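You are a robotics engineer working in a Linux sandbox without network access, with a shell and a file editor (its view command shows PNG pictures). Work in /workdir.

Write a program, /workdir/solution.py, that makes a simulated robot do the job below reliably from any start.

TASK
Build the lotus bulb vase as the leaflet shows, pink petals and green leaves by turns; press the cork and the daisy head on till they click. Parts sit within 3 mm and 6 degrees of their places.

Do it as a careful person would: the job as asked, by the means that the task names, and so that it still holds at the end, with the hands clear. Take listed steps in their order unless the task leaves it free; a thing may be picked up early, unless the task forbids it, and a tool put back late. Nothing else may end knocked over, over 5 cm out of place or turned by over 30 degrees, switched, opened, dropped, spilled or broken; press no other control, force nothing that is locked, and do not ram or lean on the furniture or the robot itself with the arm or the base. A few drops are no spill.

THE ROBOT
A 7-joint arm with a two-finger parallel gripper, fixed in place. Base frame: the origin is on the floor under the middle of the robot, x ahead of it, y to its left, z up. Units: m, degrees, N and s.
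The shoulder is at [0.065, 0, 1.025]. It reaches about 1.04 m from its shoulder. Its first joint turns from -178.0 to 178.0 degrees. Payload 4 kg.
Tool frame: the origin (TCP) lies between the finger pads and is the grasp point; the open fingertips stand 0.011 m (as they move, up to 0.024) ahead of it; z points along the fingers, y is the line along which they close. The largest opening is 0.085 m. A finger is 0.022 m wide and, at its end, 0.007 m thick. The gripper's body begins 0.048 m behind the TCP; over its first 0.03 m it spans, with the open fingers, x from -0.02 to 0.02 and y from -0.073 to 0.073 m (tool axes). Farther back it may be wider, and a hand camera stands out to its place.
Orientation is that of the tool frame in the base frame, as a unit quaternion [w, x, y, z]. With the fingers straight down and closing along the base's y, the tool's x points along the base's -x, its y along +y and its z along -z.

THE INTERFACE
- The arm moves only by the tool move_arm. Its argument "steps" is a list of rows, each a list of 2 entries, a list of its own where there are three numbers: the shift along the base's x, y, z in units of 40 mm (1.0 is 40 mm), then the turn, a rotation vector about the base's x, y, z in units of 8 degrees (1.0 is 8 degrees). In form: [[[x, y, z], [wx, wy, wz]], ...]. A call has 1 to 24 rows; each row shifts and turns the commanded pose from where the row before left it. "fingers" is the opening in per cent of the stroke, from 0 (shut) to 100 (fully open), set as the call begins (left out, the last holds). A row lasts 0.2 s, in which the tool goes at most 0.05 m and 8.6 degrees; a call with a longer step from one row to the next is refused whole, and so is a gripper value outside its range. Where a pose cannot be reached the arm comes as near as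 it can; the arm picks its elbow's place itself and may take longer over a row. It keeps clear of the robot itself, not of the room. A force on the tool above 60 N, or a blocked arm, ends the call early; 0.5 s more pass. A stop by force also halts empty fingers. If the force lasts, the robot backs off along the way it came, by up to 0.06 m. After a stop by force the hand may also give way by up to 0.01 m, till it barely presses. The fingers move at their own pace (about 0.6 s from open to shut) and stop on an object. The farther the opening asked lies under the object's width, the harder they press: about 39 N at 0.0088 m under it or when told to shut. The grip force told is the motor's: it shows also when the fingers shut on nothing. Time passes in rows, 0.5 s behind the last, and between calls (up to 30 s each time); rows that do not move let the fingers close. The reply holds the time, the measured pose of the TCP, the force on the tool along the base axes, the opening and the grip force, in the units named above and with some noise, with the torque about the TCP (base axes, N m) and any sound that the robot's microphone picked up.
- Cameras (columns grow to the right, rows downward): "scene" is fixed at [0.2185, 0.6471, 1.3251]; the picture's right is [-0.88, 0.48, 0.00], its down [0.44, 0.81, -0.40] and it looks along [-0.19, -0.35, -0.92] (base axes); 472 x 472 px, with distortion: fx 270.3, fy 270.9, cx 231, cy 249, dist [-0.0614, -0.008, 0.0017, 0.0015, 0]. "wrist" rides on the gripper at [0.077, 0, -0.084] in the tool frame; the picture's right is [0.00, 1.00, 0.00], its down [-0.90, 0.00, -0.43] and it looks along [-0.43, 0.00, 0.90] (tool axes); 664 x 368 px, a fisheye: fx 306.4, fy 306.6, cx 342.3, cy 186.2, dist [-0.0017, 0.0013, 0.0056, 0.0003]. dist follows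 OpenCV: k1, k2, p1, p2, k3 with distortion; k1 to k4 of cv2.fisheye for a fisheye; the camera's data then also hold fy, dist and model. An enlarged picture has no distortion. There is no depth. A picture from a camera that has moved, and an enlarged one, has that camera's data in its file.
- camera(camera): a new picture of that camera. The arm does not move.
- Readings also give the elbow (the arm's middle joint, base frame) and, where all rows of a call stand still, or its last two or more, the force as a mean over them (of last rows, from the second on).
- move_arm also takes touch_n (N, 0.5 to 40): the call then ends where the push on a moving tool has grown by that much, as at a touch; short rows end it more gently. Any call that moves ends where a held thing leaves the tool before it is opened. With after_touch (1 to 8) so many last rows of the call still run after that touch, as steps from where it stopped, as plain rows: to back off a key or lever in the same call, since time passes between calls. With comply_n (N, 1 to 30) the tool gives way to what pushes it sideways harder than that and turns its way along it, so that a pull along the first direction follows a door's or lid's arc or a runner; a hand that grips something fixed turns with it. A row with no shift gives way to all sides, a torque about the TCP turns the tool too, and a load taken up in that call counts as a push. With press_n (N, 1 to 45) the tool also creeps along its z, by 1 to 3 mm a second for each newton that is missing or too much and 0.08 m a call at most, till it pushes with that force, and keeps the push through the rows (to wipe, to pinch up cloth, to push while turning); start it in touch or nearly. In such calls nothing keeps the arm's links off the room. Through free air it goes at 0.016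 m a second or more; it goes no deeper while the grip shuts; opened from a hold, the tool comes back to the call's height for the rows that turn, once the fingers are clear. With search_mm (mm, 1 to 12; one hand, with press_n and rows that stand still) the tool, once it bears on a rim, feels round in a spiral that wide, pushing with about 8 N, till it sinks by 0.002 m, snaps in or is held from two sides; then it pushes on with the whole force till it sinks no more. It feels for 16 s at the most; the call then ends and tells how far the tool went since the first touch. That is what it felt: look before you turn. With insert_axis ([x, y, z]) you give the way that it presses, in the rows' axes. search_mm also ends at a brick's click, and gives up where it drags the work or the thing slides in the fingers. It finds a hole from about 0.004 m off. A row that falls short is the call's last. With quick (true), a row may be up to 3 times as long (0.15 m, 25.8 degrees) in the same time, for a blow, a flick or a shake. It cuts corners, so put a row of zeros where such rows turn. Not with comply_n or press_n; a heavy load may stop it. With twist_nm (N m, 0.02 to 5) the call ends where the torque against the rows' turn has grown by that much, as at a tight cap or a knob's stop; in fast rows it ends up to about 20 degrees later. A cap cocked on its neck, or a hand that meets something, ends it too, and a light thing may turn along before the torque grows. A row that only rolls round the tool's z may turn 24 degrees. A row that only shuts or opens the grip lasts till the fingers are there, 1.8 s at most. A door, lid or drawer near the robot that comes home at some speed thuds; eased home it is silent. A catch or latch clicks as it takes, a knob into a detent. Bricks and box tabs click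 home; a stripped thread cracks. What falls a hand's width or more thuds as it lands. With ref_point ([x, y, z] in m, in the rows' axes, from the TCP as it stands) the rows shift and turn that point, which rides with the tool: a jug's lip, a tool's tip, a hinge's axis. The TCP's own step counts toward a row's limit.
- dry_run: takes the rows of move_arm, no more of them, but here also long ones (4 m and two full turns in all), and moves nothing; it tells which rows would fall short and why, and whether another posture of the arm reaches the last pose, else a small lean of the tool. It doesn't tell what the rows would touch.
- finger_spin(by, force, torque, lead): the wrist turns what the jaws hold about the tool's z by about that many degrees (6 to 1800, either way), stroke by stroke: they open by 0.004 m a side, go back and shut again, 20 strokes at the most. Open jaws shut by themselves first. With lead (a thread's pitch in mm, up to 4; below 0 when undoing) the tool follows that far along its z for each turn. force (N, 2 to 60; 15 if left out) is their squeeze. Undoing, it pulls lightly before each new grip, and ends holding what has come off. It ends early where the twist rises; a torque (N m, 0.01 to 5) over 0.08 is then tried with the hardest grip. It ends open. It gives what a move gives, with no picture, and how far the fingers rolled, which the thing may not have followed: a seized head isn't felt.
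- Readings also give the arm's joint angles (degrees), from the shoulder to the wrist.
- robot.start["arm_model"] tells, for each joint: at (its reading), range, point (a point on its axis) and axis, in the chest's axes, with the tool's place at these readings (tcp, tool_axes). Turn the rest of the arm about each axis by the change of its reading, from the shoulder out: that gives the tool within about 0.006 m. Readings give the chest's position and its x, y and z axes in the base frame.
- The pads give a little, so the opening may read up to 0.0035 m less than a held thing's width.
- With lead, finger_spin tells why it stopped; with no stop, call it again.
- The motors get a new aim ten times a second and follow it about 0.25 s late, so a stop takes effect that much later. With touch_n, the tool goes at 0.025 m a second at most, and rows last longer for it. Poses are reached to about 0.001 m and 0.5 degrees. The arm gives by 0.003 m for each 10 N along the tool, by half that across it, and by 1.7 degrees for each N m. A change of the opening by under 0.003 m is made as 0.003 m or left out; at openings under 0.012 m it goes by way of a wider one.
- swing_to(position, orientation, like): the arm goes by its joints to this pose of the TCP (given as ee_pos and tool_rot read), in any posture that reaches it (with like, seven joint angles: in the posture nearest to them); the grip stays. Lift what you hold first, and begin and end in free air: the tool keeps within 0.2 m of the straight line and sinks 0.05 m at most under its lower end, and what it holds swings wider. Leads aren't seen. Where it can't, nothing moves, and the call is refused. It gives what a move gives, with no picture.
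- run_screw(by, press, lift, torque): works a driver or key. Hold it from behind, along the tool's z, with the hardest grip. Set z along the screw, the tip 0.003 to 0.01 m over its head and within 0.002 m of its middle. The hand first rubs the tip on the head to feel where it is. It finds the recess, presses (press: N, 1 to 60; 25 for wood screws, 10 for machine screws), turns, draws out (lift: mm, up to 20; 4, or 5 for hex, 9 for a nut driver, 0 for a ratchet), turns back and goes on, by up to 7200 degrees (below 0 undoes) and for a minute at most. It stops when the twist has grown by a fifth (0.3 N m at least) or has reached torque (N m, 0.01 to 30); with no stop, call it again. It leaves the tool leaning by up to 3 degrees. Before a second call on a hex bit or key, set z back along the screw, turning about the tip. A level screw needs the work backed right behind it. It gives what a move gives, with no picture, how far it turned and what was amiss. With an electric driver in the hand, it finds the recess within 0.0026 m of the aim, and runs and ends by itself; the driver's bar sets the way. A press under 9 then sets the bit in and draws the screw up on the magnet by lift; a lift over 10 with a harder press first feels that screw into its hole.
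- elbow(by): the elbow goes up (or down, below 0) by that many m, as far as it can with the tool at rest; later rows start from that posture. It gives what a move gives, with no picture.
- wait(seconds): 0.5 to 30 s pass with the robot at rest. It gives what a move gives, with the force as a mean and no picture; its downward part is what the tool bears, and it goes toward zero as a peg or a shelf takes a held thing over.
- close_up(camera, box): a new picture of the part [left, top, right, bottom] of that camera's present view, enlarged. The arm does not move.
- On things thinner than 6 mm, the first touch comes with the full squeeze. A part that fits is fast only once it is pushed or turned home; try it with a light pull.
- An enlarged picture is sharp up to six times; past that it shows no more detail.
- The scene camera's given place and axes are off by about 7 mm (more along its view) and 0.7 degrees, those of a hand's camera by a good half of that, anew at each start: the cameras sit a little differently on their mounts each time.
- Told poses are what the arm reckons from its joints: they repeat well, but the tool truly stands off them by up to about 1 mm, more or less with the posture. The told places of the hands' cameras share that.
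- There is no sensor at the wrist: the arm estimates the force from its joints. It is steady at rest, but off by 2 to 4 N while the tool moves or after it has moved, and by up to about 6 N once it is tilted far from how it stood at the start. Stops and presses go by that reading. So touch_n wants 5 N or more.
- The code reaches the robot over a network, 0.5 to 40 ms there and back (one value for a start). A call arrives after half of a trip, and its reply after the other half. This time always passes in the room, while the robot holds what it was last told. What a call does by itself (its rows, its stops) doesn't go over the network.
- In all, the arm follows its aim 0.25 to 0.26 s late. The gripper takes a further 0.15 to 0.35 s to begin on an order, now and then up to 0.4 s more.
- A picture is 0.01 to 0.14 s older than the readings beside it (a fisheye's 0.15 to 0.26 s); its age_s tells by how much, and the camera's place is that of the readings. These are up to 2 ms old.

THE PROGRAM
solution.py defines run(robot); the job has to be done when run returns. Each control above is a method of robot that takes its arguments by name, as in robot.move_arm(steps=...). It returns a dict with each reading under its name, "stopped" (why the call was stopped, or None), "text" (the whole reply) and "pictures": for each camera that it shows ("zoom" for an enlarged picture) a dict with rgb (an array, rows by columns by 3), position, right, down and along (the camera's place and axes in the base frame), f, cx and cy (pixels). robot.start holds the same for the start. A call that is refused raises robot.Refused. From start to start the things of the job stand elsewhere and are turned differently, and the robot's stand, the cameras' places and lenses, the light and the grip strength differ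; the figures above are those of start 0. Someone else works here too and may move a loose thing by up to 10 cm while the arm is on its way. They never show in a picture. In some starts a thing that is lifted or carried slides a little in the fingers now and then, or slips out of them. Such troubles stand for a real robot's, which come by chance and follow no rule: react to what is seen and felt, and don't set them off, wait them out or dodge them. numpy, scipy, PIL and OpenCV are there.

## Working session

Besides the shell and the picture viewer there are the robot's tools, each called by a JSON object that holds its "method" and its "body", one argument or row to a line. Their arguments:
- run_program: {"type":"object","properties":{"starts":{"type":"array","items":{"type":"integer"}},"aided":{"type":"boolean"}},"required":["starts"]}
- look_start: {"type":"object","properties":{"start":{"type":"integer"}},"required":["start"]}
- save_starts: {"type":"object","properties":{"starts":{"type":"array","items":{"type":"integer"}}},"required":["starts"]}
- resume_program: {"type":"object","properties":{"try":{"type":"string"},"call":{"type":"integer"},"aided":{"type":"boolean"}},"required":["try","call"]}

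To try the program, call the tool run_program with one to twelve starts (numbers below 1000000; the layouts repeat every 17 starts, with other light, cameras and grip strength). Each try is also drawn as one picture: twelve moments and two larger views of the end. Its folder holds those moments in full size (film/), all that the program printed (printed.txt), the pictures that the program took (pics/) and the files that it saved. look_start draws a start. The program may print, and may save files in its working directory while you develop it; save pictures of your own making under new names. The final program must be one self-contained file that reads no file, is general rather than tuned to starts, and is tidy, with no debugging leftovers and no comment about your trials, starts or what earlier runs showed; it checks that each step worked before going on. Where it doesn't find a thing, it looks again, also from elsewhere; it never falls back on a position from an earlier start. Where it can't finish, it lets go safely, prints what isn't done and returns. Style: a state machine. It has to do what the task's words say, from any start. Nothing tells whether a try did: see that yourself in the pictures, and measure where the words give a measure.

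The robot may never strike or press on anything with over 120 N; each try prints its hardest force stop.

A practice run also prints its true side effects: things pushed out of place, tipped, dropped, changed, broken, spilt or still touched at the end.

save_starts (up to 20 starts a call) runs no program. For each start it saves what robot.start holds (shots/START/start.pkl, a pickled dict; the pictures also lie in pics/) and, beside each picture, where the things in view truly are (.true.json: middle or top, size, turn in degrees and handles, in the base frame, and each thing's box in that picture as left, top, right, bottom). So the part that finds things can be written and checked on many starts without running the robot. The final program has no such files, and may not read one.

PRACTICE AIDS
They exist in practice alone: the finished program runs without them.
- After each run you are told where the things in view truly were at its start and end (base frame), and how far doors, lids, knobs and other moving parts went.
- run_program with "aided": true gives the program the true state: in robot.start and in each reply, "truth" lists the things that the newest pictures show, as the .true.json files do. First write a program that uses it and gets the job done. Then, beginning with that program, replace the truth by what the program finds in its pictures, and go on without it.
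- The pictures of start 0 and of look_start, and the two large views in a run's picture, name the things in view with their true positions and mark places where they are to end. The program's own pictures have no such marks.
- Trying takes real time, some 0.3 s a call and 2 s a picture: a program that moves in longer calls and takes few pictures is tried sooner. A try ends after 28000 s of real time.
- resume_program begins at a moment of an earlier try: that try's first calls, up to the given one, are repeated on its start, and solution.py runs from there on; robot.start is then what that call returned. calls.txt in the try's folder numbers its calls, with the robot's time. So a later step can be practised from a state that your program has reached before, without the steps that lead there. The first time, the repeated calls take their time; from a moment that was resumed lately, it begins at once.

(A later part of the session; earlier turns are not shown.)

```bash
cd /workdir && cat src/65_lookout.py src/55_finder.py
```

```text
# ----------------------------------------------------------------------------------- lookout

class Match(namedtuple("Match", "merit support pose")):
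    """A fitted pose, how well colours and edges agree with it roughly, and the share of its outline that is met exactly."""

    @property
    def score(self):
        return self.merit + 0.5 * self.support

    @property
    def convincing(self):
        return self.score > 0.72 and self.support > 0.37

    @property
    def certain(self):
        return self.merit > Lookout.SURE and self.support > 0.8


class Lookout:
    """Takes the camera about to find things, and keeps the scene up to date."""
    SURE, FAINT = 0.72, 0.42  # merits
    PRESENT = 0.55  # the score that is enough for a part that is expected there

    def __init__(self, planner):
        self.planner, self.arm, self.camera, self.scene = planner, planner.arm, planner.camera, planner.scene
        self.white = None

    def perch(self, bearing):
        """A high pose of the hand that overlooks the table."""
        return frame(hand_turn(bearing, tipped(bearing + 180, 30)), self.arm.shoulder + 0.47 * heading(bearing) + 0.095 * UP)

    def overview(self, bearing):
        self.planner.travel(self.perch(bearing))
        self.arm.rest()
        return self.camera.wide()

    def view(self, points, radius, distance, slant, avoid=(), skip=()):
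        points = np.reshape(points, (-1, 3))
        self.planner.travel(self.planner.viewpoint(points, distance, slant, avoid, skip))
        self.arm.rest()
        return self.camera.zoom(points.mean(0), radius)

    def find_disc(self):
        """Sweeps the table until the disc shows; returns the overview that has it."""
        heights = self.arm.shoulder[2] - np.arange(0.16, 0.34, 0.015)
        for bearing in (45, 15, 75, -15, 105):
            wide = self.overview(bearing)
            rough = spot_disc(wide, self.arm.shoulder + 0.58 * heading(bearing), 0.32, heights).pose
            if rough is None:
                continue
            close = self.camera.zoom(origin(rough), 0.11)
            merit, pose = spot_disc(close, origin(rough), 0.13, rough[2, 3] + np.arange(-0.03, 0.031, 0.006))
            if merit > 1.3:
                pose = fit(DISC, pose, [close], (5, 5, 7.6, 0.01, 0.01, 3), reaches=(5, 3, 1.5, 1))[0]
                self.set_disc(pose)
                self.white = np.median(wide.sample(wide.project(place(pose, circle(35 * MM, 0, 5 * MM)[0]))), 0)
                return wide
        raise Setback("the disc is nowhere to be seen")

    def set_disc(self, pose):
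        self.scene.disc.pose, self.scene.table = pose, pose[2, 3] - Disc.THICKNESS

    def find_fixtures(self, overviews):
        scene = self.scene
        scene.leaflet.pose = spot_leaflet(overviews, scene, self.white, self.arm.shoulder).pose
        for board, sighting in zip(scene.boards, spot_boards(overviews, scene, self.white)):
            board.pose = sighting.pose

    def calibrate(self):
        """Looks at the disc from all round, which tells where the camera sits and where the disc is.

        The farthest slot becomes the first, a petal's, since the hand has more room to lean with a petal.
        """
        disc, shots, sightings = self.scene.disc, [], []
        for _ in range(5):
            shot = self.view(origin(disc.pose), 0.09, 0.25, 33, [shot.eye for shot in shots], (disc,))
            merit, rough = spot_disc(shot, origin(disc.pose), 0.11, disc.pose[2, 3] + np.arange(-0.012, 0.013, 0.006))
            if merit < 1.3:
                raise Setback("the disc is not where it was")
            shots.append(shot)
            sightings.append(fit(DISC, DISC.twin(rough, disc.pose), [shot], (5, 5, 6, 3, 3, 3), reaches=(4, 3, 1.5, 0.5, 0.3))[0])
        pose = self.camera.calibrate(shots, sightings)
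        self.set_disc(DISC.twin(pose, yawed(azimuth(origin(pose) - self.arm.shoulder))))

    def survey(self):
        scene = self.scene
        overviews = [self.find_disc()]
        bearing = azimuth(origin(scene.disc.pose) - self.arm.shoulder)
        overviews += [self.overview(bearing + aside) for aside in (22, -25)]
        self.find_fixtures(overviews)
        self.calibrate()
        self.find_fixtures(overviews)
        sticks, trimmings = (board.pose for board in scene.boards)
        shots = [self.view(place(sticks, 0.03 * UP), 0.15, 0.36, 25)]
        shots.append(self.view(place(sticks, 0.03 * UP), 0.15, 0.36, 25, [shots[0].eye]))
        shots += [self.view(place(trimmings, [x, y, 0.01]), 0.15, 0.36, 15)
                  for x, y in ((-0.08, -0.08), (0.08, -0.08), (0.08, 0.14), (-0.08, 0.14))]
        self.enter(shots)

    def enter(self, shots):
        """Gives the parts the best sightings in these pictures as their places, and doubtful ones as leads."""
        scene = self.scene
        sketches = [Sketch(shot, scene, self.white) for shot in shots]
        for large in (True, False):
            missing = {part.shape: part for part in scene.parts if part.pose is None and (part.shape is BULB) == large}
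            found = [(merit, shape, pose) for shape, part in missing.items() for sketch in sketches
                     for merit, pose in sketch.sightings(part) if merit > self.FAINT]
            for merit, shape, pose in sorted(found, key=first, reverse=True):
                taken = any(length(shape.middle(pose) - other.shape.middle(other.pose)) < 0.012
                            for other in scene.parts if other.pose is not None)
                unplaced = [part for part in scene.parts if part.shape is shape and part.pose is None and part.last is None]
                if unplaced and not taken:
                    unplaced[0].pose, unplaced[0].last = (pose, None) if merit > self.SURE else (None, pose)

    def search(self, part, leads):
        """Follows these leads (each a list of poses near one spot), and then looks ever farther over the table."""
        around = part.shape.middle(leads[-1][0]) if leads else origin(self.scene.disc.pose)
        studied = np.zeros((0, 3))
        for lead in chain(leads, self.leads(part, around)):
            middle = part.shape.middle(lead[0])
            if (length(studied - middle) > 0.025).all():
                studied = np.r_[studied, [middle]]
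                if self.study(part, lead):
                    if length(part.shape.middle(part.pose) - middle) > 0.02:
                        self.study(part, [part.pose])
                    return
        raise Lost(f"the {part.name} is nowhere to be seen")

    def leads(self, part, around):
        """Sweeps the table outwards from a point, and yields what looks somewhat like the part."""
        scene = self.scene
        grid = np.r_[around[:2], scene.table + 0.015] + 0.17 * np.array(list(product(range(-4, 5), range(-4, 5), [0])))
        reach = length((grid - self.arm.shoulder)[:, :2])
        spots = grid[(reach > 0.28) & (reach < 0.95) & (length(grid - origin(scene.disc.pose)) < 0.55)]
        visits = sorted(product(spots, (15, 32)), key=lambda visit: length(visit[0] - around) + visit[1] / 100)
        for spot, slant in visits[:40]:
            with suppress(Setback):
                sketch = Sketch(self.view(spot, 0.14, 0.34, slant), scene, self.white)
                yield from ([pose] for merit, pose in sorted(sketch.sightings(part), key=first)[:-3:-1] if merit > self.FAINT)

    def study(self, part, guesses):
        """Looks at a spot from three sides, and fits the part there however it may lie or lean."""
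        scene, shape = self.scene, part.shape
        middle, points, shots = shape.middle(guesses[0]), place(guesses[0], shape.balls[:, :3]), []
        for _ in range(3):
            with suppress(Setback):
                shots.append(self.view(points, 0.075, 0.25, 28, [shot.eye for shot in shots], (part,)))
        if len(shots) < 2:
            return False
        sketches = [Sketch(shot, scene, self.white) for shot in shots]
        guesses = guesses + [pose for sketch in sketches for _, pose in sketch.sightings(part, middle, 0.06)]
        slack, reaches = (4, 4, 4, 8, 8, 10), (5, 4, 3, 2, 1.5, 1, 0.7)
        best = self.match(part, shots, guesses, slack, reaches=reaches)
        if not best.certain:
            others = (stick_poses(sketches, part, middle) if isinstance(shape, Stick) else
                      tumbled_poses(sketches, part, shape.middle(best.pose)))
            best = self.match(part, shots, [best.pose] + others, slack, reaches=reaches)
        if best.convincing:
            part.pose = scene.settled(shape, best.pose)
        return best.convincing

    def confirm(self, part):
        """Measures a loose part anew from close by; False if it is not there."""
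        middle = part.shape.middle(part.pose)
        self.arm.rest()
        shot = self.camera.zoom(middle, part.shape.extent() + 0.015)
        slack, about = (2, 2, 0.4, 1, 1, 3), frame(origin=middle)
        best = self.match(part, [shot], [part.pose], slack, about)
        if not best.certain:
            others = [pose for _, pose in Sketch(shot, self.scene, self.white, middle).sightings(part, middle)]
            best = self.match(part, [shot], [part.pose] + others, slack, about)
        if best.convincing:
            part.pose = self.scene.settled(part.shape, best.pose)
        return best.convincing

    def in_view(self, part):
        """The share of a part's outline that the fingers and the other things leave in view."""
        hand, eye = self.arm.pose, origin(self.arm.pose @ self.camera.mount)
        points = place(part.pose, part.shape.outline(place(inverse(part.pose), eye))[0])
        clear = self.camera.past_fingers(place(inverse(hand), points), self.arm.opening)
        return np.mean(clear & ~self.scene.screen(part)(points, eye))

    def measure(self, part, guesses, slack):
        """Fits a part from where the hand is."""
        shot = self.camera.zoom(part.shape.middle(guesses[0]), part.shape.extent() + 0.008)
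        return self.match(part, [shot], guesses, slack)

    def measure_base(self, base, point):
        """Fits the disc by its free slots, or a board by its edges and then its slots; either may have been nudged."""
        screen, mouths = self.scene.screen(base), self.scene.free_mouths(base)
        shot = self.camera.zoom(point, 0.07 if base is self.scene.disc else 0.11)
        best = Sighting(1.0, base.pose)

        def search(shape, steps, turns, slack, reaches):
            found = Sighting(0.0, best.pose)
            guesses = [shifted(best.pose, [x * MM, y * MM, 0]) for x, y in sorted(product(steps, repeat=2), key=length)]
            for guess in guesses + [best.pose @ yawed(angle) for angle in turns]:
                pose, support = fit(shape, guess, [shot], slack, screen=screen, reaches=reaches)
                found = Sighting(support, pose) if support > found.merit + 0.05 else found
                if found.merit > 0.8:
                    break
            return found

        if base is not self.scene.disc:
            best = search(base.shape, (-8, 0, 8), (), (5, 5, 0.1, 0.01, 0.01, 2), (6, 4, 2, 1))
        if mouths and len(shot.outline(Slots(mouths), best.pose, screen)[0]) >= 15:
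            steps, turns = (range(-12, 13, 4), range(-20, 21, 4)) if base is self.scene.disc else ([0], ())
            best = search(Slots(mouths), steps, turns, (2, 2, 0.3, 0.1, 0.1, 1), (3, 2, 1, 0.5, 0.3))
        return best

    def measure_held(self, part, held):
        """How a part sits in the fingers: as it was taken unless the pictures show that it slid or turned."""
        arm, start = self.arm, self.arm.aim
        box = self.camera.box(part.shape.middle(arm.pose @ held), part.shape.extent() + 0.008)
        arm.follow([shifted(start, 5 * MM * (start[:3, 1] - axis_of(start)) + 5 * MM * UP)], step=4 * MM)
        echo = self.camera.enlarge(box)
        arm.follow([start], step=4 * MM)
        shot = self.camera.enlarge(box)
        shot.echoes.append(echo.image)
        twist = np.r_[0, 0, 0, 12 * np.abs(axis_of(held))] * isinstance(part.shape, Stick)
        best = self.match(part, [shot], [arm.pose @ held], twist + (2, 0.4, 0.15, 1, 1 if twist.any() else 3, 3), arm.pose)
        if not best.certain:
            pivot = frame(origin=(fingertip(arm.opening) - 8 * MM) * UP)
            slides = [pivot @ frame(turn([0, 1, 0], angle), [x * MM, 0, z * MM]) @ inverse(pivot) for angle in (0, -7, 7, -15, 15)
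                      for x, z in ((0, 0), (0, 4), (0, -4), (4, 0), (-4, 0), (0, 8))]
            guesses = [held @ yawed(angle) for angle in part.shape.spins] + [slide @ held for slide in slides]
            slid = self.match(part, [shot], [arm.pose @ guess for guess in guesses], twist + (3, 0.4, 3, 1, 6, 4), arm.pose)
            best = slid if slid.score > best.score + 0.1 else best
        return best

    def match(self, part, shots, guesses, slack, about=None, reaches=(3, 2, 1, 0.5, 0.3)):
        """Fits a part to pictures, trying one guess after another until it shows well."""
        scene = self.scene
        sketches = [Sketch(shot, scene, self.white, part.shape.middle(guesses[0])) for shot in shots]
        screen, best = scene.screen(part), Match(0.0, 0.0, guesses[0])
        for guess in guesses:
            shape = scene.showing(part.shape, guess)
            pose, support = fit(shape, guess, shots, slack, about, screen, reaches)
            merit = np.mean([sketch.merits(shape, pose, scene.table, screen=screen)[0] for sketch in sketches])
            if Match(merit, support, pose).score > best.score + 0.04:
                best = Match(merit, support, pose)
            if best.certain:
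                break
        return best


# ------------------------------------------------------------------------------------ finding

Sighting = namedtuple("Sighting", "merit pose")


def likeness(rgb, white, colour):
    """From 0 to 1, how well each pixel lies in a colour's ranges."""
    red, green, blue = np.moveaxis(np.log((rgb + 6) / (white + 6)), -1, 0)
    margins = [np.minimum(value - low, high - value) / softness
               for value, (low, high), softness in zip((red - green, green - blue, green), colour, (0.04, 0.06, 0.2))]
    return np.clip(0.5 + np.min(margins, 0), 0, 1).astype(np.float32)


class Map:
    """Pictures laid out on a level plane, seen from above; rows run along the base's y."""

    def __init__(self, shots, middle, half, step):
        self.step = step
        offsets = np.arange(-half, half, step)
        self.points = middle + np.stack([*np.meshgrid(offsets, offsets), np.zeros((len(offsets),) * 2)], -1)
        weights, total = 1e-6, 0.0
        for shot in shots:
            pixels = shot.project(self.points)
            weight = shot.sample(pixels, shot.unhidden()) * (0.3 / length(self.points - shot.eye)) ** 6
            weights, total = weights + weight, total + weight[..., None] * shot.sample(pixels)
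        self.seen = (weights > 2e-6).astype(np.float32)
        self.rgb = (total / weights[..., None]).astype(np.float32)

    def stencil(self, half):
        offsets = np.arange(-int(half / self.step), int(half / self.step) + 1) * self.step
        return np.stack([*np.meshgrid(offsets, offsets), np.zeros((len(offsets),) * 2)], -1)

    @staticmethod
    def mean(image, weights):
        return cv2.filter2D(image, -1, (weights / np.abs(weights).sum()).astype(np.float32), borderType=cv2.BORDER_CONSTANT)

    def best_stamp(self, image, patches, yaws, allowed=1.0):
        """Where a set of rectangles (x0, x1, y0, y1, sign) matches an image best."""
        signed, best = (2 * image - 1) * self.seen, Sighting(-np.inf, None)
        stencil = self.stencil(np.abs(patches)[:, :4].max() * 1.45)
        for yaw in yaws:
            x, y, _ = np.moveaxis(stencil @ turn(UP, yaw), -1, 0)
            inside = [(x > x0) & (x < x1) & (y > y0) & (y < y1) for x0, x1, y0, y1, _ in patches]
            merit = allowed * self.mean(signed, sum(patch[4] * mask / mask.sum() for patch, mask in zip(patches, inside)))
            if merit.max() > best.merit:
                best = Sighting(merit.max(), yawed(yaw, self.points.reshape(-1, 3)[merit.argmax()]))
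        return best


def spot_disc(shot, middle, half, heights):
    """The place that looks most like eight dark slots on an even face."""
    best = Sighting(0.0, None)
    for height in heights:
        above = Map([shot], np.r_[middle[:2], height], half, 2 * MM)
        dark, stencil = darkness(above.rgb), above.stencil(Disc.RADIUS)
        off = np.abs(length(stencil) - Disc.SLOT_RADIUS)
        ring, face = np.exp(-0.5 * (off / (1.5 * MM)) ** 2), (off > 6 * MM) & (off < 20 * MM)
        wave = [above.mean(dark, ring * part(np.radians(8 * azimuth(stencil)))) for part in (np.cos, np.sin)]
        rough = np.sqrt(np.maximum(above.mean(dark ** 2, face) - above.mean(dark, face) ** 2, 0))
        merit = np.hypot(*wave) / (rough + 0.1) * (above.mean(above.seen, face) > 0.9)
        at = np.unravel_index(merit.argmax(), merit.shape)
        if merit[at] > best.merit:
            best = Sighting(merit[at], yawed(np.degrees(np.arctan2(wave[1][at], wave[0][at])) / 8, above.points[at]))
    return best


def spot_rim(shot, middle, half):
    """The middle of the circle of the disc's size that has edges along it the most, whatever stands inside it."""
    above = Map([shot], middle, half, MM)
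    down, right = np.gradient(cv2.GaussianBlur(darkness(above.rgb), (0, 0), 1.0))
    edges = (right + 1j * down) ** 2 / (right ** 2 + down ** 2 + 0.02 ** 2) * cv2.erode(above.seen, np.ones((9, 9)))
    stencil = above.stencil(Disc.RADIUS + 3 * MM)
    ring = np.exp(-0.5 * ((length(stencil) - Disc.RADIUS) / MM) ** 2 + 2j * np.radians(azimuth(stencil)))
    return above.points.reshape(-1, 3)[(above.mean(edges.real, ring.real) + above.mean(edges.imag, ring.imag)).argmax()]


def spot_boards(shots, scene, white):
    above = Map(shots, origin(scene.disc.pose) + (Board.THICKNESS * MM - Disc.THICKNESS) * UP, 0.6, 4 * MM)
    wood, allowed = likeness(above.rgb, white, PALE_WOOD), 1.0
    patches = [(-0.12, 0.12, -0.12, 0.12, 4), (-0.15, -0.13, -0.12, 0.12, -1), (0.13, 0.15, -0.12, 0.12, -1),
               (-0.12, 0.12, -0.15, -0.13, -1), (-0.12, 0.12, 0.13, 0.15, -1)]
    found = []
    for _ in scene.boards:
        rough = above.best_stamp(wood, patches, range(0, 90, 3), allowed).pose
        allowed = allowed * (length(above.points - origin(rough)) > 0.22)
        guesses = [shifted(rough @ yawed(yaw), -Board.THICKNESS * MM * UP) for yaw in range(0, 360, 90)]
        found.append([max((fit(board.shape, guess, shots, (8, 8, 0.1, 0.01, 0.01, 3), reaches=(12, 8, 4, 2, 1))[::-1]
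                           for guess in guesses), key=first) for board in scene.boards])
    straight, crossed = (found[0][0], found[1][1]), (found[1][0], found[0][1])
    return [Sighting(*result) for result in max(straight, crossed, key=lambda pair: pair[0][0] + pair[1][0])]


def spot_leaflet(shots, scene, white, shoulder):
    """The leaflet stands behind the disc and faces the robot."""
    middle = origin(scene.disc.pose) - Disc.THICKNESS * UP
    above = Map(shots, middle, 0.6, 4 * MM)
    away, half = azimuth(middle - shoulder), Leaflet.WIDTH / 2
    patches = [(-half, half, 0, 0.03, 3), (-half, half, -0.02, 0, -3),
               (-half - 0.03, -half, -0.01, 0.015, -1), (half, half + 0.03, -0.01, 0.015, -1)]
    rough = above.best_stamp(likeness(above.rgb, white, WHITE), patches, away - 90 + np.arange(-45, 46, 2.5),
                             (above.points - middle) @ heading(away) > 0)
    pose, support = fit(scene.leaflet.shape, rough.pose, shots, (10, 10, 0.1, 0.01, 0.01, 2), reaches=(12, 8, 4, 2, 1))
    return Sighting(rough.merit, pose)


class Sketch:
    """A shot reduced to what the search for parts needs: colours, and the directions of its edges."""
    PIXELS_PER_METRE = 2000

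    def __init__(self, shot, scene, white, middle=None):
        self.shot, self.scene = shot, scene
        self.scale = shot.scale(shot.at_height(shot.size / 2, scene.table + 0.025) if middle is None else middle)
        self.shrink = min(1.0, self.PIXELS_PER_METRE / self.scale)
        self.rgb = cv2.resize(shot.image, None, fx=self.shrink, fy=self.shrink, interpolation=cv2.INTER_AREA)
        dx, dy = (cv2.Sobel(np.log(self.rgb + 25), -1, *order) / 8 for order in ((1, 0), (0, 1)))
        tensor = np.stack([(dx * dx - dy * dy).sum(2), (2 * dx * dy).sum(2), (dx * dx + dy * dy).sum(2)], -1)
        self.grain = cv2.GaussianBlur(tensor[..., :2] / (tensor[..., 2:] + 0.002), (0, 0), 1.3)
        self.colour = lru_cache(None)(lambda colour: likeness(self.rgb, white, colour))

    def read(self, image, pixels):
        return self.shot.sample((pixels + 0.5) * self.shrink - 0.5, image)

    def seeds(self, shape):
        """Pixels round which the shape's first colour gathers, as a ring or as a patch."""
        inner, outer, share = shape.patch
        distance = length(np.moveaxis(np.mgrid[-75:76, -75:76], 0, -1)) / (self.shrink * self.scale * MM)
        colour = self.colour(shape.marks[0][0])
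        gathered = Map.mean(colour, (distance >= inner) * (distance < outer) * (1 - 0.5 * (distance / outer) ** 2))
        if inner:
            gathered -= Map.mean(colour, distance < 0.5 * inner)
        spacing = int(2 * max(outer, 12) * MM * self.shrink * self.scale)
        peaks = np.argwhere((gathered == ndimage.maximum_filter(gathered, spacing)) & (gathered > share))
        peaks = peaks[np.argsort(-gathered[tuple(peaks.T)])][:10]
        return (peaks[:, ::-1] + 0.5) / self.shrink - 0.5

    def merits(self, shape, pose, floor, shifts=np.zeros((1, 2)), screen=None):
        """How well the shape's outline and colours match the picture, for each shift of it in pixels."""
        shot = self.shot
        eye = place(inverse(pose), shot.eye)
        points, tangents, _ = shape.outline(eye)
        points, tangents = place(pose, points), tangents @ pose[:3, :3].T
        some = np.nonzero(points[:, 2] > floor - MM)[0][::1 + len(points) // 80 * (len(shifts) > 1)]
        pixels = shot.project(points[some])
        shown = shot.sample(pixels, shot.unhidden())
        if screen is not None:
            shown = shown * ~screen(points[some], shot.eye)
        tx, ty = unit(shot.project(points[some] + 1e-4 * tangents[some]) - pixels).T
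        expected = np.stack([ty * ty - tx * tx, -2 * tx * ty], 1) * shown[:, None]
        edges = np.einsum("spk,pk->s", self.read(self.grain, pixels + shifts[:, None]), expected)
        colours = np.mean([self.read(self.colour(colour), shot.project(place(pose, marks)) + shifts[:, None]).mean(1)
                           for colour, marks in shape.marks_from(eye)], 0)
        return edges / max(shown.sum(), (0.85 if screen is None else 0.25) * len(shown), 1) + 0.3 * colours

    def posed(self, shape, rotation, pixel, floor, sunk):
        """The shape resting at this level, with the middle of its first marks behind a pixel."""
        balls = place_balls(frame(rotation), shape.balls)
        middle = rotation @ shape.marks[0][1].mean(0)
        height = floor - sunk * MM - (balls[:, 2] - balls[:, 3]).min() + middle[2]
        return frame(rotation, self.shot.at_height(pixel, height) - middle)

    def scan(self, shape, rest, pixel, yaws, reach):
        """The best merit, yaw and pixel for one way of resting."""
        tilt, twist, sunk = rest
        floor = self.scene.table + (Board.HOLDER if sunk else Board.THICKNESS) * MM
        spread = np.arange(-reach, reach + 0.1, 1.2) * MM * self.scale
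        shifts, results = np.stack(np.meshgrid(spread, spread), -1).reshape(-1, 2), []
        for yaw in yaws:
            pose = self.posed(shape, resting(yaw, tilt, twist), pixel, floor, sunk)
            merits = self.merits(shape.above(sunk), pose, floor, shifts)
            results.append((merits.max(), yaw, pixel + shifts[merits.argmax()], rest))
        return max(results, key=first)

    def recognise(self, shape, pixel, screen):
        """The resting pose near a seed that explains the picture best."""
        square = azimuth(self.scene.boards[0].pose[:3, 0]) + np.array([0, 180])
        scans = [self.scan(shape, rest, pixel, square if rest[2] else np.arange(0, 360, 12) if rest[0] % 180 else shape.spins, 12)
                 for rest in shape.rests]
        sightings = [Sighting(0.0, None)]
        for merit, yaw, at, rest in scans:
            if merit < max(max(scans, key=first)[0] - 0.2, 0.3):
                continue
            _, yaw, at, (tilt, twist, sunk) = self.scan(shape, rest, at, [yaw] if rest[2] else yaw + np.arange(-9, 10, 3), 3.6)
            rotation = resting(yaw, tilt, twist)
            balls = place_balls(self.posed(shape, rotation, at, self.scene.table, 0), shape.balls)
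            low = balls[balls[:, 2] - balls[:, 3] < self.scene.table + 4 * MM, :3]
            for floor in np.unique(self.scene.floor(low[:, None] + core(8, 0)).round(4)):
                if sunk and floor < self.scene.table + 16 * MM:
                    continue
                guess, lean = self.posed(shape, rotation, at, floor, sunk), 2.0 if sunk else 0.7
                about = level(guess) if sunk else frame(origin=place(guess, shape.marks[0][1].mean(0)))
                pose, _ = fit(shape.above(sunk), guess, [self.shot], (3, 3, 0.4, lean, lean, 8), about, screen, (3, 2, 1, 0.5))
                sightings.append(Sighting(self.merits(shape.above(sunk), pose, floor)[0], pose))
        return max(sightings, key=first)

    def sightings(self, part, near=None, within=0.03):
        """Things in the picture that look like this part and are not some other known thing."""
        shot, scene = self.shot, self.scene
        screen, found = scene.screen(part), []
        for pixel in self.seeds(part.shape):
            ray = shot.ray(pixel)
            path = shot.eye + ray * np.linspace(0, (scene.table - shot.eye[2]) / min(ray[2], -0.2), 200)[:, None]
            if (near is None or length(path - near).min() < within) and not scene.claims(path, part):
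                found.append(self.recognise(part.shape, pixel, screen))
        return [sighting for sighting in found if sighting.pose is not None]


def stick_poses(sketches, part, middle):
    """Poses along the long axis of the space in which all pictures show a stick's colour."""
    scene, colour = sketches[0].scene, part.shape.marks[0][0]
    points = np.r_[middle[:2], scene.table] + 2.5 * MM * np.moveaxis(np.mgrid[-32:32, -32:32, :48], 0, -1)
    filled = np.mean([sketch.read(sketch.colour(colour), sketch.shot.project(points)) for sketch in sketches], 0) > 0.75
    filled &= points[..., 2] > scene.floor(points) - 2 * MM
    for other in scene.known([part]):
        if other.shape in (part.shape, BULB):
            balls = other.balls()
            filled[filled] = (length(points[filled][:, None] - balls[:, :3]) - balls[:, 3]).min(1) > 6 * MM
    lumps = ndimage.label(filled, np.ones((3, 3, 3)))[0]
    if filled.sum() < 20:
        return []
    lump = points[lumps == np.bincount(lumps[filled]).argmax()]
    way, poses = np.linalg.eigh(np.cov(lump.T, bias=True))[1][:, -1], []
    for axis, roll, slide in product((way, -way), (0, 45, 90, 135), (0, -7 * MM, 7 * MM)):
        rotation = resting(azimuth(axis), between(axis, UP), roll)
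        poses.append(frame(rotation, lump.mean(0) + slide * axis - rotation @ part.shape.marks[0][1].mean(0)))
    return poses


def tumbled_poses(sketches, part, middle):
    """The poses near a point, turned any way at all, that agree best with all pictures."""
    shape, floor, found = part.shape, sketches[0].scene.table, []
    steps = 1.5 * MM * np.array(list(product(range(-6, 7), repeat=3)))
    shifts = [sketch.shot.project(middle + steps) - sketch.shot.project(middle) for sketch in sketches]
    for tilt, twist in product(shape.tilts, shape.spins[::3]):
        for yaw in np.linspace(0, 360, 1 + int(23 * np.sin(np.radians(tilt))), endpoint=False):
            rotation = resting(yaw, tilt, twist)
            pose = frame(rotation, middle - shape.middle(frame(rotation)))
            merits = sum(sketch.merits(shape, pose, floor, shift) for sketch, shift in zip(sketches, shifts))
            found.append(Sighting(merits.max(), shifted(pose, steps[merits.argmax()])))
    return [pose for _, pose in sorted(found, key=first, reverse=True)[:10]]
```

```bash
cd /workdir && cat src/10_geometry.py src/20_arm.py src/50_scene.py
```

```text
"""Builds the lotus bulb vase: ring, bulb, ring, cork, petals, leaves, stem, daisy head.

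Every part is found in the hand camera's pictures by fitting its known outline, is looked at again
in the fingers, and is checked in its place before the next one is fetched.  Lengths are in metres
and angles in degrees; a pose is a 4 x 4 matrix.
"""
from collections import Counter, namedtuple
from contextlib import suppress
from functools import lru_cache
from itertools import chain, product
from operator import itemgetter

import cv2
import numpy as np
from scipy import ndimage
from scipy.optimize import least_squares
from scipy.spatial.transform import Rotation

MM = 0.001
UP = np.array([0.0, 0.0, 1.0])
first, inverse = itemgetter(0), np.linalg.inv


class Setback(Exception):
    """A step did not work; the state machine looks again and retries."""


class Lost(Setback):
    """A part was not found anywhere on the table."""


class OutOfGrasp(Setback):
    """No grip fits a part where it lies."""


class DiscMoved(Setback):
    """The disc's slots do not show where they were."""


# ---------------------------------------------------------------------------------- geometry

def unit(v):
    v = np.asarray(v, float)
    return v / np.maximum(np.linalg.norm(v, axis=-1, keepdims=True), 1e-12)


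def length(v):
    return np.linalg.norm(v, axis=-1)


def wrap(degrees):
    return (degrees + 180.0) % 360.0 - 180.0


def heading(degrees):
    a = np.radians(degrees)
    return np.stack([np.cos(a), np.sin(a), 0 * a], -1)


def azimuth(v):
    return np.degrees(np.arctan2(v[..., 1], v[..., 0]))


def between(a, b):
    return np.degrees(np.arccos(np.clip((unit(a) * unit(b)).sum(-1), -1, 1)))


def tipped(towards, degrees):
    """The upward direction, tipped by some degrees towards an azimuth."""
    a = np.radians(degrees)
    return np.cos(a) * UP + np.sin(a) * heading(towards)


def spin(vector):
    return Rotation.from_rotvec(vector).as_matrix()


def turn(axis, degrees):
    return spin(unit(axis) * np.radians(degrees))


def turn_of(matrix):
    return Rotation.from_matrix(matrix).as_rotvec()


def swing(a, b):
    """The shortest turn that brings direction a onto direction b."""
    axis = np.cross(a, b)
    if length(axis) < 1e-9:
        axis = np.cross(a, [0.6, 0.8, 0.1])
    return turn(axis, between(a, b))


def frame(rotation=np.eye(3), origin=(0.0, 0.0, 0.0)):
    pose = np.eye(4)
    pose[:3, :3], pose[:3, 3] = rotation, origin
    return pose


def place(pose, points):
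    return np.asarray(points) @ pose[:3, :3].T + pose[:3, 3]


def place_balls(pose, balls):
    return np.c_[place(pose, balls[:, :3]), balls[:, 3]]


def shifted(pose, by):
    return frame(pose[:3, :3], pose[:3, 3] + by)


def along(pose, by):
    return shifted(pose, by * axis_of(pose))


def yawed(degrees, at=(0.0, 0.0, 0.0)):
    return frame(turn(UP, degrees), at)


def level(pose):
    return frame(origin=origin(pose))


def resting(yaw, tilt, twist):
    return turn(UP, yaw) @ turn([0, 1, 0], tilt) @ turn(UP, twist)


def origin(pose):
    return pose[..., :3, 3]


def axis_of(pose):
    return pose[..., :3, 2]


def tilt_of(pose):
    return between(axis_of(pose), UP)


def lean_of(hand):
    return between(-axis_of(hand), UP)


def gap(a, b):
    """Distance and angle between two poses."""
    return length(origin(a) - origin(b)), np.degrees(length(turn_of(a[:3, :3].T @ b[:3, :3])))


def hand_turn(yaw, back=UP):
    """The hand with its camera side towards `yaw`, then leaned until its back end points along `back`."""
    side = heading(yaw)
    return swing(UP, back) @ np.stack([side, np.cross(side, UP), -UP], 1)


def hand_yaw(pose):
    return azimuth(swing(-axis_of(pose), UP) @ pose[:3, 0])


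def hand_at(rotation, point, ahead, aside=0.0):
    """The hand's pose that has `point` this far ahead of the TCP and towards the camera side."""
    return frame(rotation, point - ahead * rotation[:, 2] - aside * rotation[:, 0])


# --------------------------------------------------------------------------------------- arm

STROKE = 0.085
STILL = [[0.0, 0.0, 0.0], [0.0, 0.0, 0.0]]


def fingertip(opening):
    """How far the fingertips stand ahead of the TCP."""
    return np.sqrt(0.057 ** 2 - (opening / 2 - 0.0047) ** 2) - 0.0327


@lru_cache(None)
def hand_boxes(opening):
    """The hand as boxes in the tool frame: their middles and half sizes.  The first two are the pads."""
    h, tip = opening / 2 / MM, fingertip(opening) / MM
    swung = np.arcsin(37.8 / 57) - np.arcsin((h - 4.7) / 57) - 0.13
    knuckle = np.array([30.6 + 31.8 * np.cos(swung), -83.8 + 31.8 * np.sin(swung)])
    pairs = [(11, h, h + 7, tip - 37.5, tip),
             (8.5, h + 7, h + 13, tip - 40, tip - 5),
             (14, h, h + 22, tip - 58, tip - 36),
             (19, 0.5 * h + 3, h + 14, -80, tip - 42),
             (14, 24, knuckle[0] + 5, -95, knuckle[1])]
    pairs += [(14, y - 12, y + 7, z - 8, z + 8) for y, z in np.linspace([h + 26, tip - 51], knuckle, 4)]
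    spans = [s for x, y0, y1, z0, z1 in pairs for s in ((-x, x, y0, y1, z0, z1), (-x, x, -y1, -y0, z0, z1))]
    spans += [(-16, 16, -42, 42, -105, -48), (-37.5, 37.5, -24, 24, -150, -104), (-24, 24, -37.5, 37.5, -150, -104),
              (-54, -30, -18, 18, -121, -85), (62, 99, -15, 15, -117, -84), (35, 65, -8, 8, -128, -104),
              (30, 80, -47, 47, -168, -140), (-42, 42, -42, 42, -355, -150)]
    spans = np.array(spans).reshape(-1, 3, 2) * MM
    return spans.mean(2), np.abs(np.diff(spans, axis=2)[..., 0]) / 2


@lru_cache(None)
def hand_dots(opening):
    """Points along the edges of the hand's boxes."""
    dots = []
    for middle, half in zip(*hand_boxes(opening)):
        counts = 2 + (half / (4 * MM if middle[2] > -0.04 else 10 * MM)).astype(int)
        grid = np.array(list(product(*[np.linspace(-1, 1, count) for count in counts])))
        dots.append(middle + half * grid[(np.abs(grid) == 1).sum(1) >= 2])
    return np.concatenate(dots)


def box_gaps(balls, opening):
    """The gap between each ball (last axis: x, y, z in the tool frame, and radius) and each box of the hand."""
    middles, halves = hand_boxes(opening)
    beyond = np.abs(balls[..., None, :3] - middles) - halves
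    return length(np.maximum(beyond, 0)) + np.minimum(beyond.max(-1), 0) - balls[..., 3:]


class Arm:
    """Sends rows, and keeps the latest readings and the pose that the motors aim at."""

    def __init__(self, robot):
        self.robot = robot
        model = robot.start["arm_model"]
        joints = np.array(model["point"])
        self.shoulder = np.array(robot.start["chest position"]) + [joints[0, 0], joints[0, 1], joints[1, 2]]
        self.links = length(joints[3] - joints[1]), length(joints[5] - joints[3]), length(model["tcp"] - joints[5])
        self.clicked = False
        self.take(robot.start)
        self.aim = self.pose

    def take(self, reply):
        w, x, y, z = reply["tool_rot"]
        self.pose = frame(Rotation.from_quat([x, y, z, w]).as_matrix(), reply["ee_pos"])
        self.opening = round(reply["grip_width"], 4)
        self.force = np.array(reply["ft_force"])
        self.joints = np.array(reply["joint angles"])
        self.elbow = np.array(reply["elbow"])
        self.stopped = reply["stopped"]
        self.clicked |= any(word in str(reply.get("heard")) for word in ("snap", "click"))

    def send(self, rows, **options):
        self.take(self.robot.move_arm(steps=rows, **options))

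    def follow(self, poses, step=0.035, **options):
        """Goes through the poses in straight lines; False if the arm was stopped on the way."""
        rows, last = [], self.aim
        for pose in poses:
            shift = origin(pose) - origin(last)
            rotation = np.degrees(turn_of(pose[:3, :3] @ last[:3, :3].T))
            count = int(max(length(shift) / step, length(rotation) / 7.0)) + 1
            rows += [[(shift / count / 0.04).tolist(), (rotation / count / 8.0).tolist()]] * count
            last = pose
        for start in range(0, len(rows), 24):
            self.send(rows[start:start + 24], **options)
            if self.stopped:
                self.aim = self.pose
                return False
        distance, angle = gap(last, self.pose)
        if distance > 3 * MM or angle > 1.5:
            self.aim = self.pose
        else:
            miss = turn_of(self.pose[:3, :3] @ last[:3, :3].T)
            self.aim = frame(spin(0.4 * miss) @ last[:3, :3], origin(last) + 0.4 * (origin(self.pose) - origin(last)))
        return True

    def settle(self, pose, back, tolerance, point=(0.0, 0.0, 0.0)):
        """Comes at `pose` from the side `back` until, for all the joints' friction, a point of the hand is on its line."""
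        for _ in range(7):
            miss = place(self.pose, point) - place(pose, point)
            if length(miss - 0.8 * back * (miss @ back)) < tolerance and gap(self.pose, pose)[1] < 0.7:
                return
            if not self.follow([shifted(pose, 3.9 * MM * back), pose], step=MM, touch_n=9):
                return

    def grip(self, opening):
        self.send([STILL] * 3, fingers=float(np.clip(100 * opening / STROKE, 0, 100)))

    def push(self, axis, force, travel):
        """Pushes until a click, this force or this travel, then eases off; the hand is kept on its line as the arm gives."""
        start, unloaded = self.pose, self.force

        def creep(by):
            miss = origin(start) - origin(self.pose)
            shift = 0.85 * (miss - axis * (miss @ axis)) + by * axis
            rotation = 0.6 * turn_of(start[:3, :3] @ self.pose[:3, :3].T)
            self.send([[(shift / 0.04).tolist(), (np.degrees(rotation) / 8.0).tolist()], STILL, STILL])
            self.aim = self.pose if self.stopped else frame(spin(rotation) @ self.aim[:3, :3], origin(self.aim) + shift)
            return (unloaded - self.force) @ axis

        for _ in range(45):
            if creep(2 * MM) > force or self.clicked or self.stopped or (origin(self.pose) - origin(start)) @ axis > travel:
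                break
        for _ in range(40):
            if creep(-2.5 * MM) < 2 or (origin(self.pose) - origin(start)) @ axis < 0:
                break

    def rest(self):
        self.take(self.robot.wait(seconds=0.5))

    def unfold(self, pose):
        """Swings through free air to a pose, and into the posture that `posture` reckons with."""
        x, y, z, w = Rotation.from_matrix(pose[:3, :3]).as_quat()
        like = [float(azimuth(origin(pose) - self.shoulder)), 10, 0, 90, 0, 50, 0]
        with suppress(self.robot.Refused):
            self.take(self.robot.swing_to(position=origin(pose).tolist(), orientation=[w, x, y, z], like=like))
            self.aim = self.pose

    def raise_elbow(self):
        """Brings the elbow back up where it has strayed."""
        if length(self.posture(self.pose)[0] - self.elbow) > 0.06:
            self.take(self.robot.elbow(by=0.3))
            self.aim = self.pose

    def posture(self, poses):
        """For hand poses, with the elbow up: its place, its bend, and the wrist's twist, flex and roll."""
        upper, fore, hand = self.links
        z, side = axis_of(poses), poses[..., :3, 0]
        wrist = origin(poses) - hand * z
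        offset = wrist - self.shoulder
        outward = unit(offset * [1, 1, 0])
        bend = np.arccos(np.clip((length(offset) ** 2 - upper ** 2 - fore ** 2) / (2 * upper * fore), -1, 1))
        raised = np.radians(between(offset, UP)) - np.arctan2(fore * np.sin(bend), upper + fore * np.cos(bend))
        elbow = self.shoulder + upper * (np.sin(raised)[..., None] * outward + np.cos(raised)[..., None] * UP)
        forearm = unit(wrist - elbow)
        hinge = unit(np.cross(forearm, z))
        roll = np.degrees(np.arctan2((side * hinge).sum(-1), (side * np.cross(z, hinge)).sum(-1)))
        return elbow, np.degrees(bend), between(hinge, np.cross(UP, outward)), between(forearm, z), roll

    def ease(self, poses):
        """Degrees that the joints have to spare at these poses; below zero a pose is out of reach."""
        _, bend, twist, flex, roll = self.posture(poses)
        return np.min([bend - 18, 138 - bend, 115 - twist, flex - 14, 110 - flex, 170 - np.abs(roll)], 0)


# ------------------------------------------------------------------------------------- scene

class Thing:
    """Something on the table; while its place is unknown `pose` is None, and `last` is where it may be."""

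    def __init__(self, name, shape, pose=None):
        self.name, self.shape, self.pose, self.last = name, shape, pose, None

    def forget(self):
        if self.pose is not None:
            self.pose, self.last = None, self.pose

    def balls(self):
        return place_balls(self.pose, self.shape.balls)

    def solids(self):
        return [planes @ inverse(self.pose) for planes in self.shape.solids]


def depth_in(planes, points):
    """How far points are outside a convex solid; below zero they are inside it."""
    return (points @ planes[:, :3].T + planes[:, 3]).max(-1)


class Scene:
    """The table and everything known to be on it."""
    NEAR = 0.02

    def __init__(self, table):
        self.table, self.ground = table, Thing("table", Shape(), frame())
        self.disc, self.leaflet = Thing("disc", DISC), Thing("leaflet", Leaflet())
        self.boards = [Thing("petal board", PETAL_BOARD), Thing("trimmings board", TRIMMINGS_BOARD)]
        self.parts = [Thing(name, shape) for name, shape in
                      [("large ring", LARGE_RING), ("bulb", BULB), ("small ring", SMALL_RING), ("cork", CORK)] +
                      4 * [("petal", PETAL)] + 4 * [("leaf", LEAF)] + [("stem", STEM), ("daisy", DAISY)]]

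    def known(self, skip=()):
        return [thing for thing in [self.disc, self.leaflet] + self.boards + self.parts
                if thing.pose is not None and thing not in skip]

    def floor(self, points):
        """The height of the table, board, holder or disc under each point."""
        height = np.full(points.shape[:-1], self.table)
        for thing in self.known([self.leaflet]):
            for planes in thing.solids():
                over = depth_in(planes[:-1], points) < 0
                height = np.where(over, np.maximum(height, -planes[-1, 3]), height)
        return height

    def sunk(self, shape, pose):
        """How far the shape reaches into what is under it."""
        balls = place_balls(pose, shape.balls)
        return (self.floor(balls[:, :3]) + balls[:, 3] - balls[:, 2]).max()

    def dropped(self, shape, pose):
        """The pose moved up or down until the shape rests on what is under it."""
        return shifted(pose, UP * self.sunk(shape, pose))

    def laid(self, shape, pose):
        """The pose turned and lowered into the nearest way of resting on a level floor."""
        middle = frame(origin=shape.middle(pose))
        ups = np.array([resting(0, tilt, twist + angle)[2] for tilt, twist, sunk in shape.rests if not sunk for angle in shape.turns])
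        up = pose[:3, :3] @ ups[(ups @ pose[2, :3]).argmax()]
        return self.dropped(shape, middle @ frame(swing(up, UP)) @ inverse(middle) @ pose)

    def settled(self, shape, pose):
        """The pose made to rest exactly on what is under it, if it nearly does so."""
        laid = self.laid(shape, pose)
        return laid if gap(laid, pose)[1] < 4 and length(shape.middle(laid) - shape.middle(pose)) < 2.5 * MM else pose

    def room_for(self, part, pose):
        """The gap between a part at this pose and the nearest other part."""
        balls = place_balls(pose, part.shape.balls)
        others = np.concatenate([thing.balls() for thing in self.known([part])])
        return np.min(length(balls[:, None, :3] - others[:, :3]) - balls[:, 3:] - others[:, 3], initial=self.NEAR)

    def showing(self, shape, pose):
        """The shape without the part of it that stands in a slot."""
        sunk = round(self.sunk(shape, pose) / MM)
        return shape.above(sunk if sunk > 3 and tilt_of(pose) < 35 else 0)

    def free_mouths(self, base):
        """The slots of a thing that no part stands in or lies on."""
        taken = np.concatenate([thing.balls() for thing in self.known()] + [np.zeros((0, 4))])[:, :3]
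        return [mouth for mouth in base.shape.mouths if (length(taken - place(base.pose, origin(mouth))) > 6 * MM).all()]

    def screen(self, *skip):
        """A test for which points the other things hide from an eye."""
        balls = np.concatenate([thing.balls() for thing in self.known(skip)] + [np.zeros((0, 4))])
        balls[:, 3] = np.maximum(balls[:, 3] + 0.5 * MM, 3 * MM)
        solids = [planes for thing in self.known(skip + (self.leaflet,)) for planes in thing.solids()]

        def hidden(points, eye):
            sight, middles = unit(points - eye), balls[:, :3] - eye
            ahead = sight @ middles.T
            crossed = (middles ** 2).sum(1) - ahead ** 2 < balls[:, 3] ** 2
            behind = (crossed & (ahead > 0) & (ahead < length(points - eye)[:, None] + balls[:, 3] - 2 * MM)).any(1)
            for planes, back in product(solids, (0, 5 * MM, 12 * MM)):
                behind |= depth_in(planes, points - back * sight) < -0.5 * MM
            return behind
        return hidden

    def claims(self, path, part):
        """Whether a line of sight ends on the leaflet, on the bulb or on another part of the same kind."""
        for thing in self.known([part]):
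            if thing is self.leaflet and depth_in(thing.solids()[0], path).min() < -Leaflet.MARGIN:
                return True
            if thing.shape in (BULB, part.shape):
                balls = thing.balls()
                if (length(path[:, None] - balls[:, :3]) - np.maximum(balls[:, 3], 4 * MM)).min() < 0:
                    return True
        return False

    def gaps(self, hands, opening, skip=(), load=np.zeros((0, 4))):
        """For each hand pose, the gap from the hand and its load to the table and to each thing."""
        body = np.r_[beads(hand_dots(opening), 0), load]
        points = body[:, :3] @ hands[:, :3, :3].transpose(0, 2, 1) + origin(hands)[:, None]
        radii = np.broadcast_to(body[:, 3], points.shape[:2])
        columns = [(points[..., 2] - radii).min(1) - self.table]
        for thing in self.known(skip):
            nearest = np.full(len(hands), self.NEAR)
            for planes in thing.solids():
                low = points[..., 2] - radii < self.NEAR - planes[-1, 3]
                np.minimum.at(nearest, np.nonzero(low)[0], depth_in(planes, points[low]) - radii[low])
            if len(thing.shape.balls):
                nearest = np.minimum(nearest, self.ball_gaps(thing.balls(), hands, opening, load))
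            columns.append(nearest)
        return np.stack(columns, 1)

    def ball_gaps(self, balls, hands, opening, load):
        middle = balls[:, :3].mean(0)
        balls = np.r_[[[*middle, (length(balls[:, :3] - middle) + balls[:, 3]).max()]], balls]
        local = np.concatenate([(balls[:, :3] - origin(hands)[:, None]) @ hands[:, :3, :3],
                                np.broadcast_to(balls[:, 3:], (len(hands), len(balls), 1))], 2)

        def gaps(some):
            nearest = box_gaps(some, opening).min(-1)
            if len(load):
                nearest = np.minimum(nearest, (length(some[..., None, :3] - load[:, :3]) - load[:, 3]).min(-1) - some[..., 3])
            return nearest

        nearest = np.full(len(hands), self.NEAR)
        close = np.nonzero(gaps(local[:, 0]) < self.NEAR)[0]
        for start in range(0, len(close), 100):
            nearest[close[start:start + 100]] = gaps(local[close[start:start + 100], 1:]).min(1)
        return nearest
```

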